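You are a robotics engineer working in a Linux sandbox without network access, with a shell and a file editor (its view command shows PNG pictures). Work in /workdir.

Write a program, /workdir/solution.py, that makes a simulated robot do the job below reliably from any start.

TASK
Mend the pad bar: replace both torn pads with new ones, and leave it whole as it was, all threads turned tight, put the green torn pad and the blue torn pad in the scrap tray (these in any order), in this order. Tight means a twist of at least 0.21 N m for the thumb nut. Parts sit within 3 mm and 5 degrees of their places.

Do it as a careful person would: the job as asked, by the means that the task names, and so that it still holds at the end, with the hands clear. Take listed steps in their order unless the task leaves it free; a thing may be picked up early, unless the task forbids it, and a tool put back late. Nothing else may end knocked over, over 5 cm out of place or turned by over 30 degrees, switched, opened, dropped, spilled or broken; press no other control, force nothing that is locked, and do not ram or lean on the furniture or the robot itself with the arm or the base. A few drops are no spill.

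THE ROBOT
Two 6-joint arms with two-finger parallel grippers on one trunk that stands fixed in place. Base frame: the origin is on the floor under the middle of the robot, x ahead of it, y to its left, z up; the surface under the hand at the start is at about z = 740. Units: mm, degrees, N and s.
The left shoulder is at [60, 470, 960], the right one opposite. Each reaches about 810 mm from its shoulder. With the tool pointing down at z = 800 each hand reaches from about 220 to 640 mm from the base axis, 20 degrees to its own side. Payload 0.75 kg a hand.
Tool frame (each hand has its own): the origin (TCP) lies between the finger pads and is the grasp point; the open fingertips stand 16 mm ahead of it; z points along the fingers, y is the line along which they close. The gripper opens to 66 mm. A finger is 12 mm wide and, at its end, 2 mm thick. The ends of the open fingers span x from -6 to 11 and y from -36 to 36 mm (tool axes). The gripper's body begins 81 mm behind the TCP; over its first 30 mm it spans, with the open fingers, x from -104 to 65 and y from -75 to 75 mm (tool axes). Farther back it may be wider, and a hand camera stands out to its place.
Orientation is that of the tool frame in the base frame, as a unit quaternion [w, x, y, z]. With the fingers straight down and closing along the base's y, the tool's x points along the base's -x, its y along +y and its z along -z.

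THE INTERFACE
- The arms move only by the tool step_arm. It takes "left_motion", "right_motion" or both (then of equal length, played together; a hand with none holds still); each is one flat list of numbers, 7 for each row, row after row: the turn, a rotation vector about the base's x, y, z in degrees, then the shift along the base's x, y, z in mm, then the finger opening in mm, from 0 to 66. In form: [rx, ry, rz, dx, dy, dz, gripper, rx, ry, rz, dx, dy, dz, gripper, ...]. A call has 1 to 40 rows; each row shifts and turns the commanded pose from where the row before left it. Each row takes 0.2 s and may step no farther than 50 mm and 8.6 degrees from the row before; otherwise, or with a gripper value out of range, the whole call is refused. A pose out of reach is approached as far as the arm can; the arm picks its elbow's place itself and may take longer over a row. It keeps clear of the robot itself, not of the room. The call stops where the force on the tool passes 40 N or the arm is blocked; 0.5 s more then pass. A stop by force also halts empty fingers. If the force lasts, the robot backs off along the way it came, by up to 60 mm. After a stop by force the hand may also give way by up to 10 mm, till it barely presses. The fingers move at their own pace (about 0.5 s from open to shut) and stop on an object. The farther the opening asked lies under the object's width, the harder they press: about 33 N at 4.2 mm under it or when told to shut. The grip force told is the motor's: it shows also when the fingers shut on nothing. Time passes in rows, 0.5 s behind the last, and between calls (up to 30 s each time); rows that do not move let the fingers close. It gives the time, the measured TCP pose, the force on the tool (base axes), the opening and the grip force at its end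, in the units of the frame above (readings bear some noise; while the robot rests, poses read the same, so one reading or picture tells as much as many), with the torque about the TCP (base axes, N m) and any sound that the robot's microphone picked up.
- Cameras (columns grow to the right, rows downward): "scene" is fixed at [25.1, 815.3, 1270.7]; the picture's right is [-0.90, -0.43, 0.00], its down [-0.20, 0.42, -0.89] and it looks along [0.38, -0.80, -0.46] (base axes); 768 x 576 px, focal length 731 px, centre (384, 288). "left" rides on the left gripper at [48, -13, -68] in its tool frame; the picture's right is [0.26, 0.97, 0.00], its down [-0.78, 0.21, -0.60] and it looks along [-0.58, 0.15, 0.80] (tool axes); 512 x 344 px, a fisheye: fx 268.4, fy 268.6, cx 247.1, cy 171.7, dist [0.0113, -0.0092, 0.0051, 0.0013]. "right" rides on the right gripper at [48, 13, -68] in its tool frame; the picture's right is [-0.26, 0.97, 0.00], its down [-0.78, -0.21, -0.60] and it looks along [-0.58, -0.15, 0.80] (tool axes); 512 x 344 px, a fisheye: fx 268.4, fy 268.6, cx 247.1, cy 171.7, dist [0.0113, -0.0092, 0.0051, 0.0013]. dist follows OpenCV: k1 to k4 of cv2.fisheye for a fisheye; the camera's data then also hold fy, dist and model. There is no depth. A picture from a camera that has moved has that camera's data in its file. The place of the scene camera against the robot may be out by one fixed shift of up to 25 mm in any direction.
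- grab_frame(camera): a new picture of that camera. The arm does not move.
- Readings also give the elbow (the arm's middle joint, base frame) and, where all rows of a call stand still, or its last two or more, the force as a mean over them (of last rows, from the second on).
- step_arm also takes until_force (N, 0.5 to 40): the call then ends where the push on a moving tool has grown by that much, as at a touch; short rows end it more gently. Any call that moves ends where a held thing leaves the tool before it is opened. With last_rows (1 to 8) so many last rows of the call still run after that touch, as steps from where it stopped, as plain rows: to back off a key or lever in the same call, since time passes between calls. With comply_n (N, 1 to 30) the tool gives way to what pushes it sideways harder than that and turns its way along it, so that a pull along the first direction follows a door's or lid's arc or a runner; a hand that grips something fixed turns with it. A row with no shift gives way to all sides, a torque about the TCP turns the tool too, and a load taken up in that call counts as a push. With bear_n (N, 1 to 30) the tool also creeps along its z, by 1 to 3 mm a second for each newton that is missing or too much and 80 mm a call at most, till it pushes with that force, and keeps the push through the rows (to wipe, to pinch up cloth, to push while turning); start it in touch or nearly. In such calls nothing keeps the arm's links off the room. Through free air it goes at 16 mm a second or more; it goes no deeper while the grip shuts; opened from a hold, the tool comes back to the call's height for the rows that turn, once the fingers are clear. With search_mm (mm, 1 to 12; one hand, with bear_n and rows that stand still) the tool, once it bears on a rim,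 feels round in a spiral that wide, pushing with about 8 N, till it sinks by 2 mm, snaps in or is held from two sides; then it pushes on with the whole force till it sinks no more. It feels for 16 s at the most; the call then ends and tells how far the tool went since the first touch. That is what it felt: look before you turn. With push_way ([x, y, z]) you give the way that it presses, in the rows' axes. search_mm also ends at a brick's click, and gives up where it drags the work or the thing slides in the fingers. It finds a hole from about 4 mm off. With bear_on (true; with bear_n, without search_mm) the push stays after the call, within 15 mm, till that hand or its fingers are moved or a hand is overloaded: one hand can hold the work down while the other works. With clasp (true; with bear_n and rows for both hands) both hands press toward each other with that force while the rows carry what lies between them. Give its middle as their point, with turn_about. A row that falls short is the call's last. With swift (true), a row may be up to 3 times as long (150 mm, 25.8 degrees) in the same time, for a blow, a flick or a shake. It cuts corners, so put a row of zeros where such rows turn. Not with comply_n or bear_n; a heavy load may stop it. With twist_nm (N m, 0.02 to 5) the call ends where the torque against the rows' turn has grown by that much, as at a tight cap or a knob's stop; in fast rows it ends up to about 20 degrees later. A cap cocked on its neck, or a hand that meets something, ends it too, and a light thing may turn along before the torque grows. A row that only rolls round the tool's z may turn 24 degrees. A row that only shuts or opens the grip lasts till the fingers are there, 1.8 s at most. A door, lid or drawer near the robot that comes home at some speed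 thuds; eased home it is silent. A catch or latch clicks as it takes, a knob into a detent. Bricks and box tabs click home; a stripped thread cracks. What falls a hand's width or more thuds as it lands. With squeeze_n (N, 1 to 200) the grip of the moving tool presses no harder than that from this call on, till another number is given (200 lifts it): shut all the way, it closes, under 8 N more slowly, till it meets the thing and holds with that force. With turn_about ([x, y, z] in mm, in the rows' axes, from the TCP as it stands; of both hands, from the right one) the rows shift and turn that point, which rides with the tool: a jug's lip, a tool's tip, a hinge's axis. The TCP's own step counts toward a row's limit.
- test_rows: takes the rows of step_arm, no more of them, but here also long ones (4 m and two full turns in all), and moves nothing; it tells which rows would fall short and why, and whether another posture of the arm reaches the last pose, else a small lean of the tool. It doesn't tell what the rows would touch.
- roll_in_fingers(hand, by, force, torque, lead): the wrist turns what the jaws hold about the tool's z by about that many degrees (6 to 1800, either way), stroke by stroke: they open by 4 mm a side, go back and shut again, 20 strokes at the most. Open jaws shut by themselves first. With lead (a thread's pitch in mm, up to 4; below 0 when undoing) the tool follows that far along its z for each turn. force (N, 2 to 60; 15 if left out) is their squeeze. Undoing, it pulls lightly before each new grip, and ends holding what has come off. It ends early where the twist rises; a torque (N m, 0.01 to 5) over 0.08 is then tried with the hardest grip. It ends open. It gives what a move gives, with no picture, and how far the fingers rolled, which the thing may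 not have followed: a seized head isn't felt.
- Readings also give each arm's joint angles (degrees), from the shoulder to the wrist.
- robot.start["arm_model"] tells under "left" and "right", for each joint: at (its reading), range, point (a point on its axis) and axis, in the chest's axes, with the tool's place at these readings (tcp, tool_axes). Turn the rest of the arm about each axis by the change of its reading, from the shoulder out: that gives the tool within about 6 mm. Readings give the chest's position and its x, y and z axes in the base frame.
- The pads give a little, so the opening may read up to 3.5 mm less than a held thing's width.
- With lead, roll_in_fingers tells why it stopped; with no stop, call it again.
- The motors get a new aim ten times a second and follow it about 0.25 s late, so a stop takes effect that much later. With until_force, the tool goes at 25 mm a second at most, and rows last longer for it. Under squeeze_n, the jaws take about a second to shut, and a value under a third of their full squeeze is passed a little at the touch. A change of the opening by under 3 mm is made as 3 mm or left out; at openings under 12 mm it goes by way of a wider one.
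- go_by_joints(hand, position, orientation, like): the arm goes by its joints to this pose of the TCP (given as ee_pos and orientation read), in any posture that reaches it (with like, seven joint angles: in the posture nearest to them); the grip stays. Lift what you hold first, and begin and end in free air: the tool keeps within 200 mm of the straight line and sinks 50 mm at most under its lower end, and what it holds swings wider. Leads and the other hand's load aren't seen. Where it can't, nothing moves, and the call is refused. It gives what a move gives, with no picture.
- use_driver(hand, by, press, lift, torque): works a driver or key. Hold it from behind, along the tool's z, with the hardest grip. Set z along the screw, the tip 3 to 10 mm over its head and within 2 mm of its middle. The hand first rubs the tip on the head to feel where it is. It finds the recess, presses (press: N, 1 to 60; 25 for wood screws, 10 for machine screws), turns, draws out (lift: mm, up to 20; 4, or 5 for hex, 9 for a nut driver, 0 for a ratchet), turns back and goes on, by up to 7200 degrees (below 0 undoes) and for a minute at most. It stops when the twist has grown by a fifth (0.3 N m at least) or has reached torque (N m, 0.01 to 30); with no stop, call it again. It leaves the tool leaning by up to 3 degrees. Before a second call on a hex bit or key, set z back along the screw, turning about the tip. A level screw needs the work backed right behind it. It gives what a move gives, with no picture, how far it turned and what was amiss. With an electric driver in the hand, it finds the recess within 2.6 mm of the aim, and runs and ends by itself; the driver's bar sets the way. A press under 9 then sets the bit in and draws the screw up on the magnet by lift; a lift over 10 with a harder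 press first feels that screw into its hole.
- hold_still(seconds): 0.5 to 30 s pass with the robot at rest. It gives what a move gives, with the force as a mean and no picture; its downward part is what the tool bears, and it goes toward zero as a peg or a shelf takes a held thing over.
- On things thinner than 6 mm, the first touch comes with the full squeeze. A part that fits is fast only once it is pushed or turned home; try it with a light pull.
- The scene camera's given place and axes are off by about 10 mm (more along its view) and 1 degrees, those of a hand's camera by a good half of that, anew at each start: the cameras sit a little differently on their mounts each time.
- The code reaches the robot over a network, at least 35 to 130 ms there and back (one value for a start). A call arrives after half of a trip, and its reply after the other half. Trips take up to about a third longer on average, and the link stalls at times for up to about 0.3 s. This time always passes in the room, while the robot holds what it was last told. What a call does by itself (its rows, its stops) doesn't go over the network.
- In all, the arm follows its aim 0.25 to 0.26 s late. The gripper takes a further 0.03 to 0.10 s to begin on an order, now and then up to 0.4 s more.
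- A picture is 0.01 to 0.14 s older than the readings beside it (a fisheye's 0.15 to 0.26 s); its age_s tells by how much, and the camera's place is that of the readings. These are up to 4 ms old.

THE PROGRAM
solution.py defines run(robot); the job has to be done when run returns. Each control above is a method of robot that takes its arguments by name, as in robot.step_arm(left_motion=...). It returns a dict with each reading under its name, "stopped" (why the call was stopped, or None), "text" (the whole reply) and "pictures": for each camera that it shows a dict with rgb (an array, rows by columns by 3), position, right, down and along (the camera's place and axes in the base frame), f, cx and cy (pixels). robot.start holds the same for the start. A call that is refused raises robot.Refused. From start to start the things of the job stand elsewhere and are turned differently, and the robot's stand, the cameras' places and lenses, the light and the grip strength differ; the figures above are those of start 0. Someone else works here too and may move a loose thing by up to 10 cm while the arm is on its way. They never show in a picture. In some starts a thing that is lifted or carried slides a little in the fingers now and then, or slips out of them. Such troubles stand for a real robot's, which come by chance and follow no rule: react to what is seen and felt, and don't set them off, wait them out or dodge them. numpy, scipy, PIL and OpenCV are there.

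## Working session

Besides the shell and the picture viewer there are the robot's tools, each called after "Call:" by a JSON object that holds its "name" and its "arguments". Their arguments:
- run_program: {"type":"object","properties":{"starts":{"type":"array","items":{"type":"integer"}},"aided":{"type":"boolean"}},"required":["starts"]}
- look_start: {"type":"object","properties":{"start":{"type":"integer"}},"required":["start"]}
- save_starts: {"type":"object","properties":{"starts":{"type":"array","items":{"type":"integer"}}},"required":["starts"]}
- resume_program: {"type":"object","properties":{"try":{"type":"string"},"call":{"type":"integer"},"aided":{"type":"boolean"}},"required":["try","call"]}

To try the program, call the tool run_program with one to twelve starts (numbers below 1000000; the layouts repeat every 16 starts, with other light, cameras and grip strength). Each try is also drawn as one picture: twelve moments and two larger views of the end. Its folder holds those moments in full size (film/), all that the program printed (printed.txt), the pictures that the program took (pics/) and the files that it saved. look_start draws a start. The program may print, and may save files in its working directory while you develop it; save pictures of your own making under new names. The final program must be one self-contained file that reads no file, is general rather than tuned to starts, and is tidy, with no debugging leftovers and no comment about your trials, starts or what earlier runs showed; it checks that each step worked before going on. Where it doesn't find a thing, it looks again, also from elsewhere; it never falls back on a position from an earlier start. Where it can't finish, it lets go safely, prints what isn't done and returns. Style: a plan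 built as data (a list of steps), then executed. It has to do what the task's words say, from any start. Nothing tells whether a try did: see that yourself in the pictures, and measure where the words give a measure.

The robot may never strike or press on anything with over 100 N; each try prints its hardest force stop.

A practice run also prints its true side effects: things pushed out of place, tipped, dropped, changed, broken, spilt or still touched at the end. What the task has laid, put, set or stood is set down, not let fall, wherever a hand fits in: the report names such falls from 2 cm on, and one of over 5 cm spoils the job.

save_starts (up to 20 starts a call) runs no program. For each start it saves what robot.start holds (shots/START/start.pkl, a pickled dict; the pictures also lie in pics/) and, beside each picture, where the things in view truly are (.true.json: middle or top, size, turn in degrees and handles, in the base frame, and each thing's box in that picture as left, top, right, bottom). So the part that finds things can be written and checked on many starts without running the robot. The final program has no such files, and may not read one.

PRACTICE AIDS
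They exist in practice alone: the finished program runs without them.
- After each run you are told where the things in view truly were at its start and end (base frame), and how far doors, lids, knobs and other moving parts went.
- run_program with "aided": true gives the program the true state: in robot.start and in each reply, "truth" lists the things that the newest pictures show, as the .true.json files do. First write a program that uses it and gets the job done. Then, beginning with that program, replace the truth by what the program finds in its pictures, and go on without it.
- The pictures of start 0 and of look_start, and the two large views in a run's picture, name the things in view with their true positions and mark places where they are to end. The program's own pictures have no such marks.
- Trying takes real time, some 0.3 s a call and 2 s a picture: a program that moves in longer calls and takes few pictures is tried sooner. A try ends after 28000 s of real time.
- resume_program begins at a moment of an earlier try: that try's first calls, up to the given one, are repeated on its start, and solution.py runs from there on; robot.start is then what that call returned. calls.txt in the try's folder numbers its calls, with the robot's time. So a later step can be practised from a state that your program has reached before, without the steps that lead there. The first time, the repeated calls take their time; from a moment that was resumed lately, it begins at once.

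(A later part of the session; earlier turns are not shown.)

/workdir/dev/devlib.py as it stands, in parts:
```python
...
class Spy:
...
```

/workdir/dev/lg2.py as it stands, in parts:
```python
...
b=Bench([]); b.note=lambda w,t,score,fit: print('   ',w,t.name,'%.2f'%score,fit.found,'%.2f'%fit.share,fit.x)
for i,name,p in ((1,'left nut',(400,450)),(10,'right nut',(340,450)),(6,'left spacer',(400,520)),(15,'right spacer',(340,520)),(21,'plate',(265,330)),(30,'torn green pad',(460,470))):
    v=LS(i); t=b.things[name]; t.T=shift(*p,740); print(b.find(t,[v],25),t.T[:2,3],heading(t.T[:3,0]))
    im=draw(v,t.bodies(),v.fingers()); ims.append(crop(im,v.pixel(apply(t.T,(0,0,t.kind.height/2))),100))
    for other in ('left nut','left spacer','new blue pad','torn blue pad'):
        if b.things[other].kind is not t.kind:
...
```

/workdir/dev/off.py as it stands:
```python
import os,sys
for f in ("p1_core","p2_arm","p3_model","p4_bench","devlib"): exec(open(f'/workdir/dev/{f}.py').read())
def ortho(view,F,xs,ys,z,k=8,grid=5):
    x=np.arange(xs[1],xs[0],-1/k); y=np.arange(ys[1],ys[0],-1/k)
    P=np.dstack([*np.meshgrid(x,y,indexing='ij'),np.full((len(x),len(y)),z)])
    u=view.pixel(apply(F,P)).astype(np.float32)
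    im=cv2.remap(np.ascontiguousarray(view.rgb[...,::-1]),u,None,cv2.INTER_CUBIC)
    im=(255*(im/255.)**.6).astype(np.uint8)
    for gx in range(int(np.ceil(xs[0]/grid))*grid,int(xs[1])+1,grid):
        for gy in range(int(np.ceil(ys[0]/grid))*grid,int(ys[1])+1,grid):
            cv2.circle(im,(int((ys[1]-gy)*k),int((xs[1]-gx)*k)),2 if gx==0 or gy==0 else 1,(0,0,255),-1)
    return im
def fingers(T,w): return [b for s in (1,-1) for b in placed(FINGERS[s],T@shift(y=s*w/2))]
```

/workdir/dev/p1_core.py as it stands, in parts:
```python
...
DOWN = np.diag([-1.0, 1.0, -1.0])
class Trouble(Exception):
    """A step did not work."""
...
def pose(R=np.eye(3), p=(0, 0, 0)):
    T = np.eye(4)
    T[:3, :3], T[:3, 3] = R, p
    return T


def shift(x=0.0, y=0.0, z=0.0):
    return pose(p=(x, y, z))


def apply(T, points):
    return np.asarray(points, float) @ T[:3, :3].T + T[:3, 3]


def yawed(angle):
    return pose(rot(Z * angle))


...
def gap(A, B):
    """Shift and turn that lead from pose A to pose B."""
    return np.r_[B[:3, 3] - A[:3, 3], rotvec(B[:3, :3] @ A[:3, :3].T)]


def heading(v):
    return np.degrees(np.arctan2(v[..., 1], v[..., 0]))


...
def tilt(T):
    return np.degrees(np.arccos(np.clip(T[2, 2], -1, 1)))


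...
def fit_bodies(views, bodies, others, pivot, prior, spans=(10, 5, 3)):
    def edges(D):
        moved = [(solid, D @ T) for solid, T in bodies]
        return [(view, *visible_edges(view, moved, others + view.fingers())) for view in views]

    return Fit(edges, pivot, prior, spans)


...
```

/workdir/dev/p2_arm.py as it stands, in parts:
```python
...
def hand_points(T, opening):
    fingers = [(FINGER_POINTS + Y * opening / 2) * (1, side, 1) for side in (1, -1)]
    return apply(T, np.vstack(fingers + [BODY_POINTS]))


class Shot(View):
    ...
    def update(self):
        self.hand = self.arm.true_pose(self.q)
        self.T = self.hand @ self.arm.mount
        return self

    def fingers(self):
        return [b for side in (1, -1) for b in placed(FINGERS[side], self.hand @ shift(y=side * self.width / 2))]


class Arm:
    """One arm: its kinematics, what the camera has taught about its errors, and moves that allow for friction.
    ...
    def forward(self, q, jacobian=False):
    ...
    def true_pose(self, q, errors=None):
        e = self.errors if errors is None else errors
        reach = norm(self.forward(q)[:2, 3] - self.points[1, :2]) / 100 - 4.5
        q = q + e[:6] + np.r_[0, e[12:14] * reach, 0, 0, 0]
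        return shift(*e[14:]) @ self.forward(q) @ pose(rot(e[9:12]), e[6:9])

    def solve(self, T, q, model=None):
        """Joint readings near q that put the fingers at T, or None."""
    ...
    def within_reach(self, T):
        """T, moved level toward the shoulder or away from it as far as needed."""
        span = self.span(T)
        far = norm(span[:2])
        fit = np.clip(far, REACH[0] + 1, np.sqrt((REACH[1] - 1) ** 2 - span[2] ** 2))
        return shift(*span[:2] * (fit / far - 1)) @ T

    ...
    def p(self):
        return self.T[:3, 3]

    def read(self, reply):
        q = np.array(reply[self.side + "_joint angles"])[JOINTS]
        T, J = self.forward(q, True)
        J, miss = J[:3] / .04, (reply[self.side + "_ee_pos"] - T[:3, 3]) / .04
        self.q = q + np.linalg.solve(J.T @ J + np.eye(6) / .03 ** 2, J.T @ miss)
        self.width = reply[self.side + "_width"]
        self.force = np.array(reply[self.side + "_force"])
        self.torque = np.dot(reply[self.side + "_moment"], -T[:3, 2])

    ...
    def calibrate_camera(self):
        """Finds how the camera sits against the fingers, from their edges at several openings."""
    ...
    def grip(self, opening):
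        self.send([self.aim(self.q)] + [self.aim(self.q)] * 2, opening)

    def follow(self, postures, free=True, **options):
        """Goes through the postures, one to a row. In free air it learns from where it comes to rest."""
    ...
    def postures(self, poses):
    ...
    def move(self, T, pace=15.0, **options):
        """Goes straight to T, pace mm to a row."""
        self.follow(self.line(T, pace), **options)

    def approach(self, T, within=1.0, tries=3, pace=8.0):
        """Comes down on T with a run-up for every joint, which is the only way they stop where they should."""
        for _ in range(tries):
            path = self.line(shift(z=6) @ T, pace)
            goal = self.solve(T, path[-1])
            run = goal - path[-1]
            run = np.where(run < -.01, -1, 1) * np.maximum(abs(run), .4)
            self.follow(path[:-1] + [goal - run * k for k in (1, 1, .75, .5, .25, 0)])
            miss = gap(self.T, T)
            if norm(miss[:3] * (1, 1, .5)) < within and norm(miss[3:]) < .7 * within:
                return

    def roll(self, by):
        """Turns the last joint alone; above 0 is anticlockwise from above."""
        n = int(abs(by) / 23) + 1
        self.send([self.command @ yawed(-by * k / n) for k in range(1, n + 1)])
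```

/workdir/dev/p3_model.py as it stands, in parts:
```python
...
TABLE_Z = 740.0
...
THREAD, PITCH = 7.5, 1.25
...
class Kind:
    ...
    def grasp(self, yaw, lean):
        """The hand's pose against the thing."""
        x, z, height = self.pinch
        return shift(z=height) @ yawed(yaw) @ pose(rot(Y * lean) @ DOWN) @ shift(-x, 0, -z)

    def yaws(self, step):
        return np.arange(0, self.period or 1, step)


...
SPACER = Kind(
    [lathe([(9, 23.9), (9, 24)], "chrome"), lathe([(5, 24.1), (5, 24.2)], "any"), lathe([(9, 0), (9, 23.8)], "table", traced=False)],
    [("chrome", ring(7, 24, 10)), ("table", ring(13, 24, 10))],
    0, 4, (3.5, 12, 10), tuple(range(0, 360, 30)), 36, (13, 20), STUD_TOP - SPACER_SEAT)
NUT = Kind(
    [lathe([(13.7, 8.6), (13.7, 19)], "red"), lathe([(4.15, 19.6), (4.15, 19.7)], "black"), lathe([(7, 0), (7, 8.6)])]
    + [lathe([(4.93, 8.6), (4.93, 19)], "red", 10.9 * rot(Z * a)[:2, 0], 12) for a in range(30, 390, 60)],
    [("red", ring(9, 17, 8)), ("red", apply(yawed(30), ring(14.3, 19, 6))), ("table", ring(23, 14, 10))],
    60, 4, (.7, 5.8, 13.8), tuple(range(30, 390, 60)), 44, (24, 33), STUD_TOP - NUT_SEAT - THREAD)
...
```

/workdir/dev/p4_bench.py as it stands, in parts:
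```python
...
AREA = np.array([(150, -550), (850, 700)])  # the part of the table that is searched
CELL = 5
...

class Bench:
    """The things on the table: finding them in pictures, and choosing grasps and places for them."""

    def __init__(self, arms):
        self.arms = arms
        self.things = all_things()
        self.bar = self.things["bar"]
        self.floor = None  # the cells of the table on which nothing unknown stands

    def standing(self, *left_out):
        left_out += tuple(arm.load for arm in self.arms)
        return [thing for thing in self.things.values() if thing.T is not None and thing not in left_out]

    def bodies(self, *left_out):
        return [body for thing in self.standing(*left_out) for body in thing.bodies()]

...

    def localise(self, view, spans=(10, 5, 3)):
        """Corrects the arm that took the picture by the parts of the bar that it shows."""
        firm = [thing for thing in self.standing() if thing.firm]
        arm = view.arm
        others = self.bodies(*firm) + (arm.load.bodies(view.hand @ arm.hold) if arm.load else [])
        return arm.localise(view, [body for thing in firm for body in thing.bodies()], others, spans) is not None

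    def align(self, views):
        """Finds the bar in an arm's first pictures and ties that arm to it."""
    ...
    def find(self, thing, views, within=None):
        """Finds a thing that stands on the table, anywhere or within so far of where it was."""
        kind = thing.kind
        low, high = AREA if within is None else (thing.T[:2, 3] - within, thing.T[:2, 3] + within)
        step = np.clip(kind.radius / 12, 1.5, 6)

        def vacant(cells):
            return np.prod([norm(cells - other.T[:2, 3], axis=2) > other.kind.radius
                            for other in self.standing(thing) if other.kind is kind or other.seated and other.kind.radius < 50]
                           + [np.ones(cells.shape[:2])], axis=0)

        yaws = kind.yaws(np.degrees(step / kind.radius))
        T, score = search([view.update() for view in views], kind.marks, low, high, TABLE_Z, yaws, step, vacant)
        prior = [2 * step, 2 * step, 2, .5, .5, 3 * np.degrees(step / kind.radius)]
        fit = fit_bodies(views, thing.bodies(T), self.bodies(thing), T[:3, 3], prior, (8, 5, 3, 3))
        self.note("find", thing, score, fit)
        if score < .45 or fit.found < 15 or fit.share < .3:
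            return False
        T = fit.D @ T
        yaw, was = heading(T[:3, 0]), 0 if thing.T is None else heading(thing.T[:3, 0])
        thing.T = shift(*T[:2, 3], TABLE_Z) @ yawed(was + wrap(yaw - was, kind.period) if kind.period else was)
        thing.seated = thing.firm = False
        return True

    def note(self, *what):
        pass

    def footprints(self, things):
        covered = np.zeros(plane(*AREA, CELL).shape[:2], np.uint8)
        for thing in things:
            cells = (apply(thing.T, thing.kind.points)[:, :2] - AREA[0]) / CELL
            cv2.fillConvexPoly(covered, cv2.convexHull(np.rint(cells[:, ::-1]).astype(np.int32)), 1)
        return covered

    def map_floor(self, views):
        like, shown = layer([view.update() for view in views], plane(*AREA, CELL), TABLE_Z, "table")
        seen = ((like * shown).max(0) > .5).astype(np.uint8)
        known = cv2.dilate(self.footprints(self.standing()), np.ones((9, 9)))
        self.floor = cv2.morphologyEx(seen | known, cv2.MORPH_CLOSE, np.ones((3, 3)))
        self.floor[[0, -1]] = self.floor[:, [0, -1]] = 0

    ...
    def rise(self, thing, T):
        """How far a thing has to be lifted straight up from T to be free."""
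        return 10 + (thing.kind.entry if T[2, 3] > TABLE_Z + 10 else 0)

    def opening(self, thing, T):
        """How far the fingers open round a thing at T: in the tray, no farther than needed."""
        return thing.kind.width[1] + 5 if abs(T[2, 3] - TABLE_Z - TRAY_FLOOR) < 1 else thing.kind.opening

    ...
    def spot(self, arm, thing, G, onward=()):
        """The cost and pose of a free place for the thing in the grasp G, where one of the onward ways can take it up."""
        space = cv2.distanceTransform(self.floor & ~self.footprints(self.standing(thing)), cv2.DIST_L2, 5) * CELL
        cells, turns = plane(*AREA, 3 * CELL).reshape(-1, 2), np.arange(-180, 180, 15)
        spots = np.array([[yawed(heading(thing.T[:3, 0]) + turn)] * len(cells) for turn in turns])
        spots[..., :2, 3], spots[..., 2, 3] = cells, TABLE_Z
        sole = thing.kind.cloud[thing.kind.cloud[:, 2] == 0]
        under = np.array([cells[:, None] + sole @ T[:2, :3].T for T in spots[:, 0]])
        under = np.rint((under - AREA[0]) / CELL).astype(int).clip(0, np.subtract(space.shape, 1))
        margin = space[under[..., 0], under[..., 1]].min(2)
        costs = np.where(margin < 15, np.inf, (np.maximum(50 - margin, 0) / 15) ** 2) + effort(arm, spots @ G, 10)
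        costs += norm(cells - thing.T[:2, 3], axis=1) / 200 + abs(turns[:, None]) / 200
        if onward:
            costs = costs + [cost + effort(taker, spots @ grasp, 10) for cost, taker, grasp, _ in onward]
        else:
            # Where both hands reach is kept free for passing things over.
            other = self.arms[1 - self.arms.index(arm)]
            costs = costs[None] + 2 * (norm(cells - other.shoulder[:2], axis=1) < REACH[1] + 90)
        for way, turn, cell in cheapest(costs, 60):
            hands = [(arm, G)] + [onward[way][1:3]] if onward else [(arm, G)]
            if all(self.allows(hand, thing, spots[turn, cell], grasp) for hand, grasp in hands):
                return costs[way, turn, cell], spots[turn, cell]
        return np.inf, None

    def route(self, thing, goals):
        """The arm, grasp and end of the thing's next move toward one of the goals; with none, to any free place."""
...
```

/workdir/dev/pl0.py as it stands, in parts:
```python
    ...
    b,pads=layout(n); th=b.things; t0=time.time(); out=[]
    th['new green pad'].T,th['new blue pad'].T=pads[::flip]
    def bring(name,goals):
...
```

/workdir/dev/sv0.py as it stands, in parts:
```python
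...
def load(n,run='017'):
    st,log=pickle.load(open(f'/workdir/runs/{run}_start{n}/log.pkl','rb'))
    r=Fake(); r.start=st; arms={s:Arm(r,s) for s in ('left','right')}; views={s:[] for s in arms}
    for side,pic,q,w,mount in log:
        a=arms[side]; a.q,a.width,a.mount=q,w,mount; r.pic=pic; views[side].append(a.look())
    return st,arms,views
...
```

View /tmp/m.png

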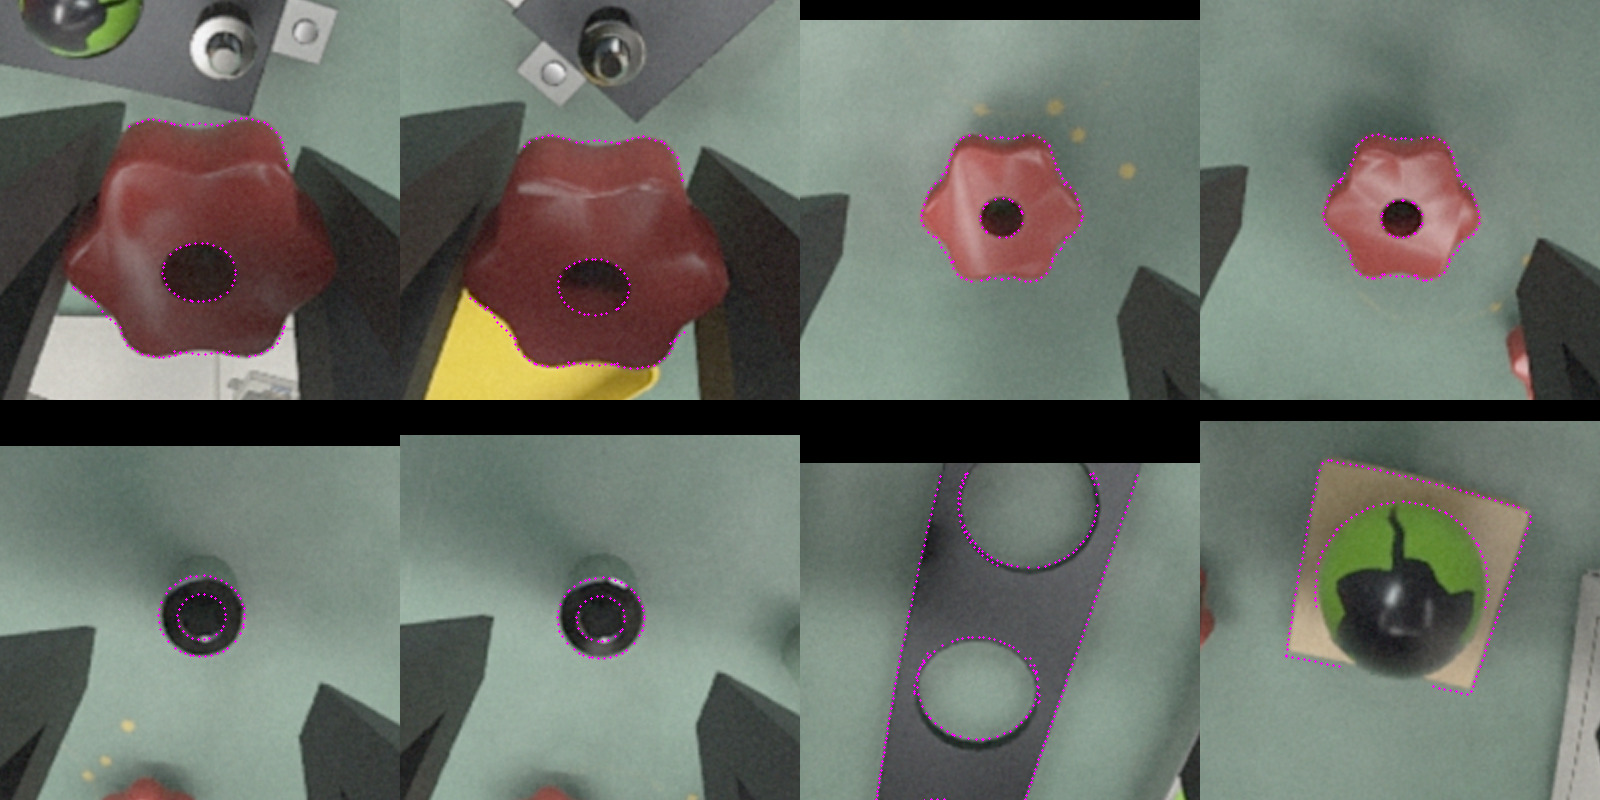

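```bash
cd /workdir/dev; python3 - <<'E'
s=open('p4_bench.py').read()
a=s.index('        def vacant(cells):'); b=s.index('        yaws = kind.yaws(')
s=s[:a]+'''        taken = self.footprints([other for other in self.standing(thing) if kind.radius < other.kind.radius * 1.1])

        def vacant(cells):
            return 1 - lookup(taken, cells)

'''+s[b:]
s=s.replace('''        under = np.rint((under - AREA[0]) / CELL).astype(int).clip(0, np.subtract(space.shape, 1))
        margin = space[under[..., 0], under[..., 1]].min(2)
''','''        margin = lookup(space, under).min(2)
''')
s=s.replace('''class Bench:''','''def lookup(chart, points):
    cells = np.rint((points - AREA[0]) / CELL).astype(int).clip(0, np.subtract(chart.shape, 1))
    return chart[cells[..., 0], cells[..., 1]]


class Bench:''')
s=s.replace('''    def note(self, *what):''','''    def refit(self, thing, view, T, spread, axes=np.eye(3)):
        """The pose near T at which a picture shows the thing, or None. The spread is given along these axes."""
        axes = np.kron(np.eye(2), axes)
        prior = axes @ np.diag(np.square(spread)) @ axes.T
        starts = [T @ yawed(yaw) for yaw in ((0, 20, -20) if thing.kind is NUT else [0])]
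        pivot = apply(T, Z * thing.kind.pinch[2])
        spans = (20, 12, 6, 3, 3) if view.arm.load is thing else (10, 5, 3, 3)
        fit, T = max(((fit_bodies([view], thing.bodies(start), self.bodies(thing), pivot, prior, spans), start)
                      for start in starts), key=lambda pair: pair[0].share)
        self.note("refit", thing, 0, fit)
        return fit.D @ T if fit.found >= 12 and fit.share > .4 else None

    def note(self, *what):''')
open('p4_bench.py','w').write(s)

s=open('p2_arm.py').read()
s=s.replace('''    def approach(self, T, within=1.0, tries=3, pace=8.0):
        """Comes down on T with a run-up for every joint, which is the only way they stop where they should."""
        for _ in range(tries):
            path''','''    def approach(self, T, within=1.0, tries=3, pace=8.0):
        """Comes down on T with a run-up for every joint, which is the only way they stop where they should."""
        for _ in range(tries):
            miss = gap(self.T, T)
            if norm(miss[:3] * (1, 1, .5)) < within and norm(miss[3:]) < .7 * within:
                return
            path''')
s=s.replace('''            miss = gap(self.T, T)
            if norm(miss[:3] * (1, 1, .5)) < within and norm(miss[3:]) < .7 * within:
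                return

    def roll''','''
    def roll''')
s=s.replace('''    def read(self, reply):''','''    def extent(self, T):
        """Points on the hand and its load, with the hand at T."""
        points = hand_points(T, self.width)
        return np.vstack([points, apply(T @ self.hold, self.load.kind.cloud)]) if self.load else points

    def read(self, reply):''')
open('p2_arm.py','w').write(s)
E
cat > p5_job.py <<'E'
# ---------------------------------------------------------------- the work

REST = np.array([9, -8, 132, 0, 70, 8.0])
LOOKOUTS = np.array([(5, -14, 118, 0, 61, 0), (15, -9, 112, 0, 87, 0), (30, -1, 104, 0, 68, 0),
                     (50, -5, 108, 0, 87, 0), (68, 21, 72, 0, 96, 0), (52, 21, 73, 0, 81, 0)], float)
TIGHT = .55  # N m as the wrist reads it, its own friction included


class Job:
    """The steps of the plan. Each one raises Trouble unless it has worked, and can then be tried again."""

    def __init__(self, robot):
        self.arms = [Arm(robot, side) for side in ("left", "right")]
        self.bench = Bench(self.arms)
        self.things = self.bench.things
        self.out = []  # the arms that are not at rest

    def note(self, *what):
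        pass

    # ---- getting about

    def travel(self, arm, end):
        """Takes an arm through free air to a posture, over whatever stands in the way."""
        def room(postures):
            return self.bench.room(np.vstack([arm.extent(arm.true_pose(q)) for q in postures]))

        if end is not REST:
            self.retire(*(other for other in self.arms if other is not arm))
            self.out = [arm]
        ends = [(q, arm.true_pose(q)) for q in (arm.q, end)]
        wanted = min(room([arm.q]), room([end]), 14) - 2
        for z in np.arange(max(T[2, 3] for _, T in ends), 1090, 15):
            stops = [arm.q, *(arm.solve(arm.within_reach(shift(z=z - T[2, 3]) @ T), q) for q, T in ends), end]
            path = []
            for a, b, pace in zip(stops, stops[1:], (25, 35, 18)):
                step = gap(arm.forward(a), arm.forward(b))
                rows = int(max(norm(step[:3]) / pace, abs(b - a).max() / 7) + .97)
                path += list(np.linspace(a, b, rows + 1)[1:]) + [b] * (rows > 0)
            if not path or room(path) > wanted:
                return arm.follow(path + [end])
        raise Trouble(f"the {arm.side} arm has no free way")

    def retire(self, *arms):
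        for arm in arms:
            if arm in self.out:
                self.travel(arm, REST)
                self.out.remove(arm)

    def hover(self, arm, hand, height):
        """Goes to a free pose about so high over the hand's pose."""
        for z in range(int(height), 260, 10):
            T = arm.within_reach(shift(z=z) @ hand)
            q = arm.posture(T)
            if q is not None and self.bench.room(arm.extent(T)) > 4:
                return self.travel(arm, q)
        raise Trouble(f"the {arm.side} hand finds no room over {hand[:3, 3].round()}")

    def lift(self, arm, by, pace=10.0):
        arm.move(arm.within_reach(shift(z=by) @ arm.T), pace, free=False)

    # ---- looking

    def look(self, arm):
        """Takes a picture, and learns from it where the hand is and how its load sits in it."""
        view = arm.look()
        if arm.load:
            spread = [3, .7, 4, 1.5, 1.5 if arm.load.kind is SPACER else 4, 10 if arm.load.kind is NUT else 3]
            T = self.bench.refit(arm.load, view, view.hand @ arm.hold, spread, view.hand[:3, :3])
            if T is None:
                raise Trouble(f"the {arm.load.name} is not in the fingers as it should be")
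            self.note("hold", arm.load.name, gap(arm.hold, inv(view.hand) @ T))
            arm.hold = inv(view.hand) @ T
        self.bench.localise(view)
        return view

    def sweep(self, arm):
        views = []
        for posture in LOOKOUTS:
            self.travel(arm, posture)
            views.append(arm.look())
        return views

    def peer(self, arm, point, height, turn):
        """Looks at a point from above, with the hand turned so far from straight ahead."""
        self.hover(arm, shift(*point) @ yawed(heading(point - arm.shoulder) + turn) @ pose(DOWN), height)
        return self.look(arm)

    def locate(self, thing, view):
        """Finds a thing that stands on the table: in the picture, else round where it was, else anywhere."""
        if self.bench.find(thing, [view], 25) or self.bench.find(thing, [view], 140):
            return
        for turn in (0, -60, 60):
            if self.bench.find(thing, [self.peer(view.arm, thing.T[:3, 3], 170, turn)], 160):
                return
        if not self.bench.find(thing, [view for arm in self.arms for view in self.sweep(arm)]):
            raise Trouble(f"the {thing.name} is nowhere to be seen")

    def check_seat(self, thing, view, height=0.0):
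        """Measures a part that is in the bar, so far over its seat; gives how far off it is, or None if unseen."""
        seat = shift(z=height) @ self.bench.seat(thing)
        T = shift(*seat[:3, 3] - thing.T[:3, 3]) @ thing.T
        T = self.bench.refit(thing, view, T, [1, 1, 3, 2, 2, 10 if thing.kind is NUT else 1])
        if T is None:
            return None
        thing.T = shift(*T[:2, 3], seat[2, 3]) @ yawed(heading(T[:3, 0]))
        self.note("seat", thing.name, T[:3, 3] - seat[:3, 3], tilt(T))
        return T[:3, 3] - seat[:3, 3]

    def survey(self):
        """Calibrates each hand's camera, ties each arm to the bar and finds all loose things."""
        self.out = list(self.arms)
        self.retire(*self.arms)
        views = []
        for arm in self.arms:
            if not arm.calibrate_camera():
                raise Trouble(f"the {arm.side} camera does not see its fingers")
            own = self.sweep(arm)
            if not self.bench.align(own):
                raise Trouble(f"the {arm.side} camera does not find the bar")
            views += own
            if not self.bench.find(self.things["leaflet"], views):
                raise Trouble("the leaflet is nowhere to be seen")
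            for y, height, turn in ((0, 190, 0), (60, 140, 70), (-60, 140, -70)):
                views.append(self.peer(arm, apply(self.bench.bar.T, (0, y + 40 * arm.outward, 0)), height, turn))
        for name in ("tray", "new green pad", "new blue pad"):
            if not self.bench.find(self.things[name], views):
                raise Trouble(f"the {name} is nowhere to be seen")
        self.bench.map_floor(views)

    # ---- taking and putting

    def pinch(self, arm, thing):
        arm.grip(0)
        if not thing.kind.width[0] < arm.width < thing.kind.width[1]:
            raise Trouble(f"the fingers did not close on the {thing.name}")

    def descend(self, arm, thing, hand):
        """Brings the open fingers down round the thing."""
        arm.grip(self.bench.opening(thing, thing.T))
        arm.approach(shift(z=min(thing.kind.height - thing.kind.pinch[2], 18) + 20 - thing.kind.pinch[1]) @ hand, 2)
        arm.move(hand, 4, free=False)
        arm.approach(hand, 1.5, 2, 4)

    def take(self, thing, goals):
        """Picks a thing up; gives the arm and where it is to take it, which is one of the goals or on the way to them."""
        for _ in range(5):
            arm, G, end = self.bench.route(thing, goals(thing))
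            was = thing.T
            self.hover(arm, was @ G, 50)
            view = self.look(arm)
            if not thing.seated:
                self.locate(thing, view)
            elif self.check_seat(thing, view) is None:
                self.note("unseen")
            moved = gap(was, thing.T)
            if norm(moved[:3]) < 8 and norm(moved[3:]) < 6 and (view.q == arm.q).all():
                break
        else:
            raise Trouble(f"the {thing.name} does not stay where it is seen")
        self.descend(arm, thing, thing.T @ G)
        self.note("take", thing.name, arm.side, gap(thing.T @ G, arm.T))
        self.pinch(arm, thing)
        self.pull(arm, thing)
        return arm, end

    def pull(self, arm, thing):
        """Lifts what the fingers have closed on straight up, till it is free."""
        start = arm.T
        arm.load, arm.hold = thing, inv(start) @ thing.T
        thing.seated = thing.firm = False
        arm.move(shift(z=self.bench.rise(thing, thing.T)) @ start, 4, free=False)
        self.lift(arm, 15)
        self.look(arm)

    def release(self, arm):
        thing = arm.load
        T = arm.T @ arm.hold
        arm.grip(self.bench.opening(thing, thing.T))
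        arm.load, thing.T = None, shift(*T[:2, 3], thing.T[2, 3]) @ yawed(heading(T[:3, 0]))
        arm.move(shift(z=15) @ arm.T, 5, free=False)
        self.lift(arm, 35)

    def upright(self, arm, goal):
        """The hand's pose that has its load at goal; a round load may keep any turn that it has in the fingers."""
        return goal @ inv(arm.hold)

    def set_down(self, arm, goal):
        thing = arm.load
        self.hover(arm, goal @ inv(arm.hold), 35)
        self.look(arm)
        hand = goal @ inv(arm.hold)
        arm.approach(shift(z=8) @ hand, 2.5)
        arm.move(shift(z=-2.5) @ hand, 2.5, free=False)
        self.note("down", thing.name, gap(hand, arm.T), arm.force)
        thing.T = goal
        self.release(arm)

    def bring(self, thing, goals):
        """Picks a thing up in a grasp that reaches one of the goals, passing it over the table if need be."""
        for _ in range(4):
            arm, end = self.take(thing, goals)
            if any(np.allclose(end, goal, atol=3) for goal in goals(thing)) and end[2, 3] > TABLE_Z:
                return arm, end
            self.set_down(arm, end)
            self.locate(thing, self.look(arm))
        raise Trouble(f"the {thing.name} cannot be brought any nearer")

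    def insert(self, arm, goal):
        """Lowers the load into its seat, lifting it and aiming anew whenever it lands on a rim."""
        thing, entry = arm.load, arm.load.kind.entry
        rests = THREAD if thing.kind is NUT else 0
        goal = shift(z=rests) @ goal
        self.hover(arm, goal @ inv(arm.hold), max(entry + 15, 40))
        for attempt in range(16):
            if attempt % 4 == 0:
                self.look(arm)
            hand = goal @ inv(arm.hold)
            arm.approach(shift(z=entry + 3) @ hand, .6, 4)
            before = gap(hand, arm.T)
            arm.move(shift(z=max(entry - 8, -4)) @ hand, 2, free=False)
            self.note("insert", thing.name, before, gap(hand, arm.T), arm.force)
            if arm.p[2] - hand[2, 3] < entry - 2:
                arm.move(shift(z=-4) @ hand, 4, free=False)
                self.note("   in", gap(hand, arm.T), arm.force)
                if arm.p[2] - hand[2, 3] < 1.5:
                    thing.T = goal
                    self.release(arm)
                    thing.seated = True
                    return
            arm.move(shift(z=entry + 12) @ hand, 4, free=False)
        raise Trouble(f"the {thing.name} does not go in")

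    # ---- nuts

    def strokes(self, nut, way, height):
        """Grips a nut on its stud again and again; yields the arm and a function that turns it by up to one stroke.

        The way is 1 to undo it and -1 to do it up; height() is how far over its seat it is to be gripped.
        """
        arm, lean, low, arc = self.bench.sweep(nut)
        seat = self.bench.seat(nut)[:3, 3]
        first, last = (low, low + arc)[::way]

        def hand(yaw):
            return shift(*seat + Z * height()) @ NUT.grasp(yaw, lean)

        def turn(start, end):
            if lean:
                count = int(abs(end - start) / 7.5) + 1
                arm.follow(arm.postures([hand(yaw) for yaw in np.linspace(start, end, count + 1)[1:]]), free=False)
            else:
                arm.roll(end - start)

        self.hover(arm, hand(first + way * 30), 45)
        if self.check_seat(nut, self.look(arm), nut.T[2, 3] - seat[2]) is None:
            raise Trouble(f"the {nut.name} is not on its stud")
        yaw = first + way * (way * (heading(nut.T[:3, 0]) + 30 - first) % 60)
        nut.firm = False
        self.descend(arm, nut, hand(yaw))
        while True:
            self.pinch(arm, nut)
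            yield arm, turn, yaw, last
            arm.grip(NUT.opening)
            turn(last, first)
            yaw = first
            arm.approach(hand(yaw), 2, 2)

    def unscrew(self, nut):
        turned, full = 0, THREAD / PITCH * 360
        for arm, turn, start, end in self.strokes(nut, 1, lambda: np.interp(turned, (0, full), (-4, THREAD))):
            turn(start, end)
            turned += end - start
            self.note("undo", turned, arm.width, arm.p - self.bench.seat(nut)[:3, 3], arm.torque)
            if turned > full:
                before = arm.T
                arm.move(shift(z=8) @ before, 2, free=False)
                self.note("pull", arm.p - before[:3, 3], arm.force)
                if arm.p[2] - before[2, 3] > 3:
                    break
            if turned > 2 * full:
                raise Trouble(f"the {nut.name} does not come off")
        nut.T = shift(*self.bench.seat(nut)[:2, 3], arm.p[2] - 19.6) @ yawed(heading(arm.T[:3, 1]) - 120)
        self.pull(arm, nut)
        self.set_aside(arm)

    def set_aside(self, arm):
        thing = arm.load
        _, spot = self.bench.spot(arm, thing, inv(arm.hold))
        if spot is None:
            raise Trouble(f"there is no place for the {thing.name}")
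        self.set_down(arm, spot)
        self.locate(thing, self.look(arm))

    def tighten(self, nut):
        turned, full = 0, THREAD / PITCH * 360
        for arm, turn, yaw, end in self.strokes(nut, -1, lambda: np.interp(turned, (0, full), (THREAD - 4, -4))):
            torques = []
            while yaw > end + 1 and arm.torque < TIGHT:
                step = min(6 if arm.torque > .3 else 20, yaw - end)
                turn(yaw, yaw - step)
                yaw, turned = yaw - step, turned + step
                torques.append(arm.torque)
            self.note("tighten", turned, arm.width, arm.p - self.bench.seat(nut)[:3, 3], np.array(torques))
            if arm.torque >= TIGHT:
                break
            if turned > 2 * full:
                raise Trouble(f"the {nut.name} does not get tight")
        arm.grip(NUT.opening)
        arm.move(shift(z=20) @ arm.T, 5, free=False)
        self.lift(arm, 30)
        self.check_seat(nut, self.look(arm))

    # ---- the steps

    def remove(self, thing):
        arm, end = self.take(thing, lambda _: [])
        self.set_down(arm, end)
        self.locate(thing, self.look(arm))

    def fit(self, thing):
        arm, end = self.bring(thing, self.bench.seats)
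        self.insert(arm, end)
        self.check_seat(thing, self.look(arm), THREAD if thing.kind is NUT else 0)
        thing.firm = thing.kind not in (NUT, SPACER)

    def scrap(self, thing):
        arm, end = self.bring(thing, self.bench.tray_places)
        self.set_down(arm, end)

    def withdraw(self):
        self.retire(*self.arms)


PLAN = [
    ("survey",),
    ("unscrew", "left nut"), ("remove", "left spacer"), ("unscrew", "right nut"), ("remove", "right spacer"),
    ("remove", "plate"),
    ("remove", "torn green pad"), ("remove", "torn blue pad"),
    ("fit", "new blue pad"), ("fit", "new green pad"),
    ("fit", "plate"), ("fit", "left spacer"), ("fit", "right spacer"),
    ("fit", "right nut"), ("tighten", "right nut"), ("fit", "left nut"), ("tighten", "left nut"),
    ("scrap", "torn green pad"), ("scrap", "torn blue pad"),
    ("withdraw",),
]


E
cat > devrun.py <<'E'
import os, json, traceback
def state_of(job,n,step):
    arms=[{**{k:v for k,v in a.__dict__.items() if k not in('robot','load')},'load':a.load and a.load.name} for a in job.arms]
    things={k:{x:y for x,y in t.__dict__.items() if x not in('kind','seat')} for k,t in job.things.items()}
    return dict(arms=arms,things=things,floor=job.bench.floor,out=[a.side for a in job.out],n=n,step=step)
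def restore(robot,st):
    job=Job.__new__(Job); job.arms=[]
    for d in st['arms']:
        a=Arm.__new__(Arm); a.__dict__.update(d); a.robot=robot; job.arms.append(a)
    job.bench=Bench(job.arms); job.things=job.bench.things; job.bench.floor=st['floor']
    for k,d in st['things'].items(): job.things[k].__dict__.update(d)
    for a in job.arms: a.load=a.load and job.things[a.load]
    job.out=[a for a in job.arms if a.side in st['out']]
    return job
def run(robot):
    cfg=json.load(open('/workdir/dev/cfg.json'))
    robot=Spy(robot); logf=open('log.txt','w'); shots=[]
    def log(*a):
        print('%4d %5.0f'%(robot.n,robot.t),*[('%.2f'%x if isinstance(x,float) else x) for x in a],file=logf,flush=True)
    Job.note=lambda s,*a: log(*a)
    Bench.note=lambda s,w,t,score,fit: log('   ',w,t.name,'%.2f'%score,fit.found,'%.2f'%fit.share,fit.x)
    loc=Arm.localise
    def localise(arm,view,*a):
        r=loc(arm,view,*a); log('    localise',arm.side,r); return r
    Arm.localise=localise
    look=Arm.look
    def look2(arm):
        v=look(arm); k=len(shots); shots.append(robot.n)
        pickle.dump(dict(pic=robot.picture,truth=robot.truth,side=arm.side,state=state_of(job,robot.n,i)),open(f'shot{robot.n:04d}.pkl','wb')); return v
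    Arm.look=look2
    if cfg.get('resume') and robot.start.get('t',0)>0:
        st=pickle.load(open(cfg['resume'],'rb')); job=restore(robot,st); robot.n=st['n']; first=st['step']
    else: job=Job(robot); first=0
    t0=time.time(); i=first
    if cfg.get('exec'): exec(open(cfg['exec']).read(),{**globals(),**locals()}); return
    for i in range(first,min(cfg.get('last',99),len(PLAN))):
        pickle.dump(state_of(job,robot.n,i),open(f'step{i}.pkl','wb')); log('=====',i,*PLAN[i])
        try:
            if 'perform' in globals():
                if not perform(job,PLAN[i]): print('FAILED',i,PLAN[i],robot.n); break
            else: getattr(job,PLAN[i][0])(*[job.things[n] for n in PLAN[i][1:]])
        except Exception as e:
            log(traceback.format_exc()); print('FAILED',i,PLAN[i],robot.n,repr(e)); break
    else: i+=1; pickle.dump(state_of(job,robot.n,i),open(f'step{i}.pkl','wb'))
    print('steps',i,'real %.0f s'%(time.time()-t0))
E
cat > mk.sh <<'E'
#!/bin/bash
cd /workdir; cat dev/p1_core.py dev/p2_arm.py dev/p3_model.py dev/p4_bench.py dev/p5_job.py dev/devlib.py dev/devrun.py > solution.py; echo "${1:-{\}}" > dev/cfg.json; python3 -m py_compile solution.py
E
./mk.sh; cat cfg.json; sed -i 's/"p4_bench",/"p4_bench","p5_job",/' off.py
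```

```text
{}
```

Call:
{"name": "run_program", "arguments": {"starts": [28,31], "aided": true}}

```text
start 28: the program ran to its end; ended at 673 s after 392 calls; force stops 0; side effects: none; picture: runs/018_start28/film.png
truly, at the start (base frame, mm): silicone pad middle [255.0, 72.0, 763.0], turned -86.0 degrees; silicone pad middle [385.0, 232.0, 783.0], turned -90.0 degrees; silicone pad middle [385.0, 168.0, 783.0], turned -90.0 degrees; silicone pad middle [354.0, -103.0, 763.0], turned -65.0 degrees; clamp plate middle [385.0, 200.0, 776.0], turned -90.0 degrees; steel spacer middle [385.0, 342.0, 792.0], turned -90.0 degrees; steel spacer middle [385.0, 58.0, 792.0], turned -90.0 degrees; thumb nut middle [385.0, 342.0, 813.0], turned -90.0 degrees; thumb nut middle [385.0, 58.0, 813.0], turned -90.0 degrees; torn pad middle [385.0, 296.0, 783.0], turned -90.0 degrees; torn pad middle [385.0, 104.0, 783.0], turned -90.0 degrees; scrap tray top [460.0, -125.0, 744.0], turned -90.0 degrees; pad bar leaflet middle [654.0, 307.0, 873.0], turned -74.0 degrees; scrap tray middle [460.0, -125.0, 755.0], turned -90.0 degrees
truly, at the end (base frame, mm): silicone pad middle [385.0, 295.0, 787.0], turned -89.0 degrees; silicone pad middle [385.0, 232.0, 783.0], turned -90.0 degrees; silicone pad middle [385.0, 168.0, 783.0], turned -90.0 degrees; silicone pad middle [385.0, 104.0, 783.0], turned 0.0 degrees; clamp plate middle [437.0, 402.0, 744.0], turned -50.0 degrees; steel spacer middle [479.0, 295.0, 752.0], turned -91.0 degrees; steel spacer middle [269.0, 195.0, 752.0], turned -91.0 degrees; thumb nut middle [325.0, 422.0, 752.0], turned -33.0 degrees; thumb nut middle [480.0, 181.0, 749.0], turned 24.0 degrees; torn pad middle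 [273.0, 270.0, 763.0], turned -90.0 degrees; torn pad middle [491.0, 92.0, 763.0], turned -90.0 degrees; scrap tray top [460.0, -125.0, 744.0], turned -90.0 degrees; pad bar leaflet middle [658.0, 308.0, 873.0], turned -75.0 degrees; scrap tray middle [460.0, -125.0, 755.0], turned -90.0 degrees
FAILED 10 ('fit', 'plate') 392 Trouble('the left arm was stopped in row 22 (left hand): the held thing left the tool; the commanded pose is now the measured one')
steps 10 real 489 s

start 31: the program ran to its end; ended at 425 s after 241 calls; force stops 0; side effects: none; picture: runs/018_start31/film.png
truly, at the start (base frame, mm): silicone pad middle [253.0, -99.0, 763.0], turned -2.0 degrees; silicone pad middle [385.0, 132.0, 783.0], turned -90.0 degrees; silicone pad middle [385.0, 68.0, 783.0], turned -90.0 degrees; silicone pad middle [298.0, 130.0, 763.0], turned -94.0 degrees; clamp plate middle [385.0, 100.0, 776.0], turned -90.0 degrees; steel spacer middle [385.0, 242.0, 792.0], turned -90.0 degrees; steel spacer middle [385.0, -42.0, 792.0], turned -90.0 degrees; thumb nut middle [385.0, 242.0, 813.0], turned -90.0 degrees; thumb nut middle [385.0, -42.0, 813.0], turned -90.0 degrees; torn pad middle [385.0, 196.0, 783.0], turned -90.0 degrees; torn pad middle [385.0, 4.0, 783.0], turned -90.0 degrees; scrap tray top [460.0, -225.0, 744.0], turned -90.0 degrees; scrap tray middle [460.0, -225.0, 755.0], turned -90.0 degrees; pad bar leaflet middle [602.0, 115.0, 873.0], turned -81.0 degrees
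truly, at the end (base frame, mm): silicone pad middle [253.0, -99.0, 763.0], turned -2.0 degrees; silicone pad middle [385.0, 132.0, 783.0], turned -90.0 degrees; silicone pad middle [385.0, 68.0, 783.0], turned -90.0 degrees; silicone pad middle [298.0, 130.0, 763.0], turned -94.0 degrees; clamp plate middle [445.0, 253.0, 754.0], turned -74.0 degrees; steel spacer middle [278.0, 234.0, 752.0], turned -90.0 degrees; steel spacer middle [251.0, -204.0, 752.0], turned -89.0 degrees; thumb nut middle [524.0, 365.0, 749.0], turned 160.0 degrees; thumb nut middle [328.0, -176.0, 749.0], turned 23.0 degrees; torn pad middle [385.0, 196.0, 783.0], turned -90.0 degrees; torn pad middle [385.0, 4.0, 783.0], turned -90.0 degrees; scrap tray top [460.0, -225.0, 744.0], turned -90.0 degrees; pad bar leaflet middle [610.0, 116.0, 873.0], turned -81.0 degrees; scrap tray middle [460.0, -225.0, 755.0], turned -90.0 degrees
FAILED 5 ('remove', 'plate') 241 Trouble('the left arm was stopped in row 15 (left hand): the held thing left the tool; the commanded pose is now the measured one')
steps 5 real 319 s
```

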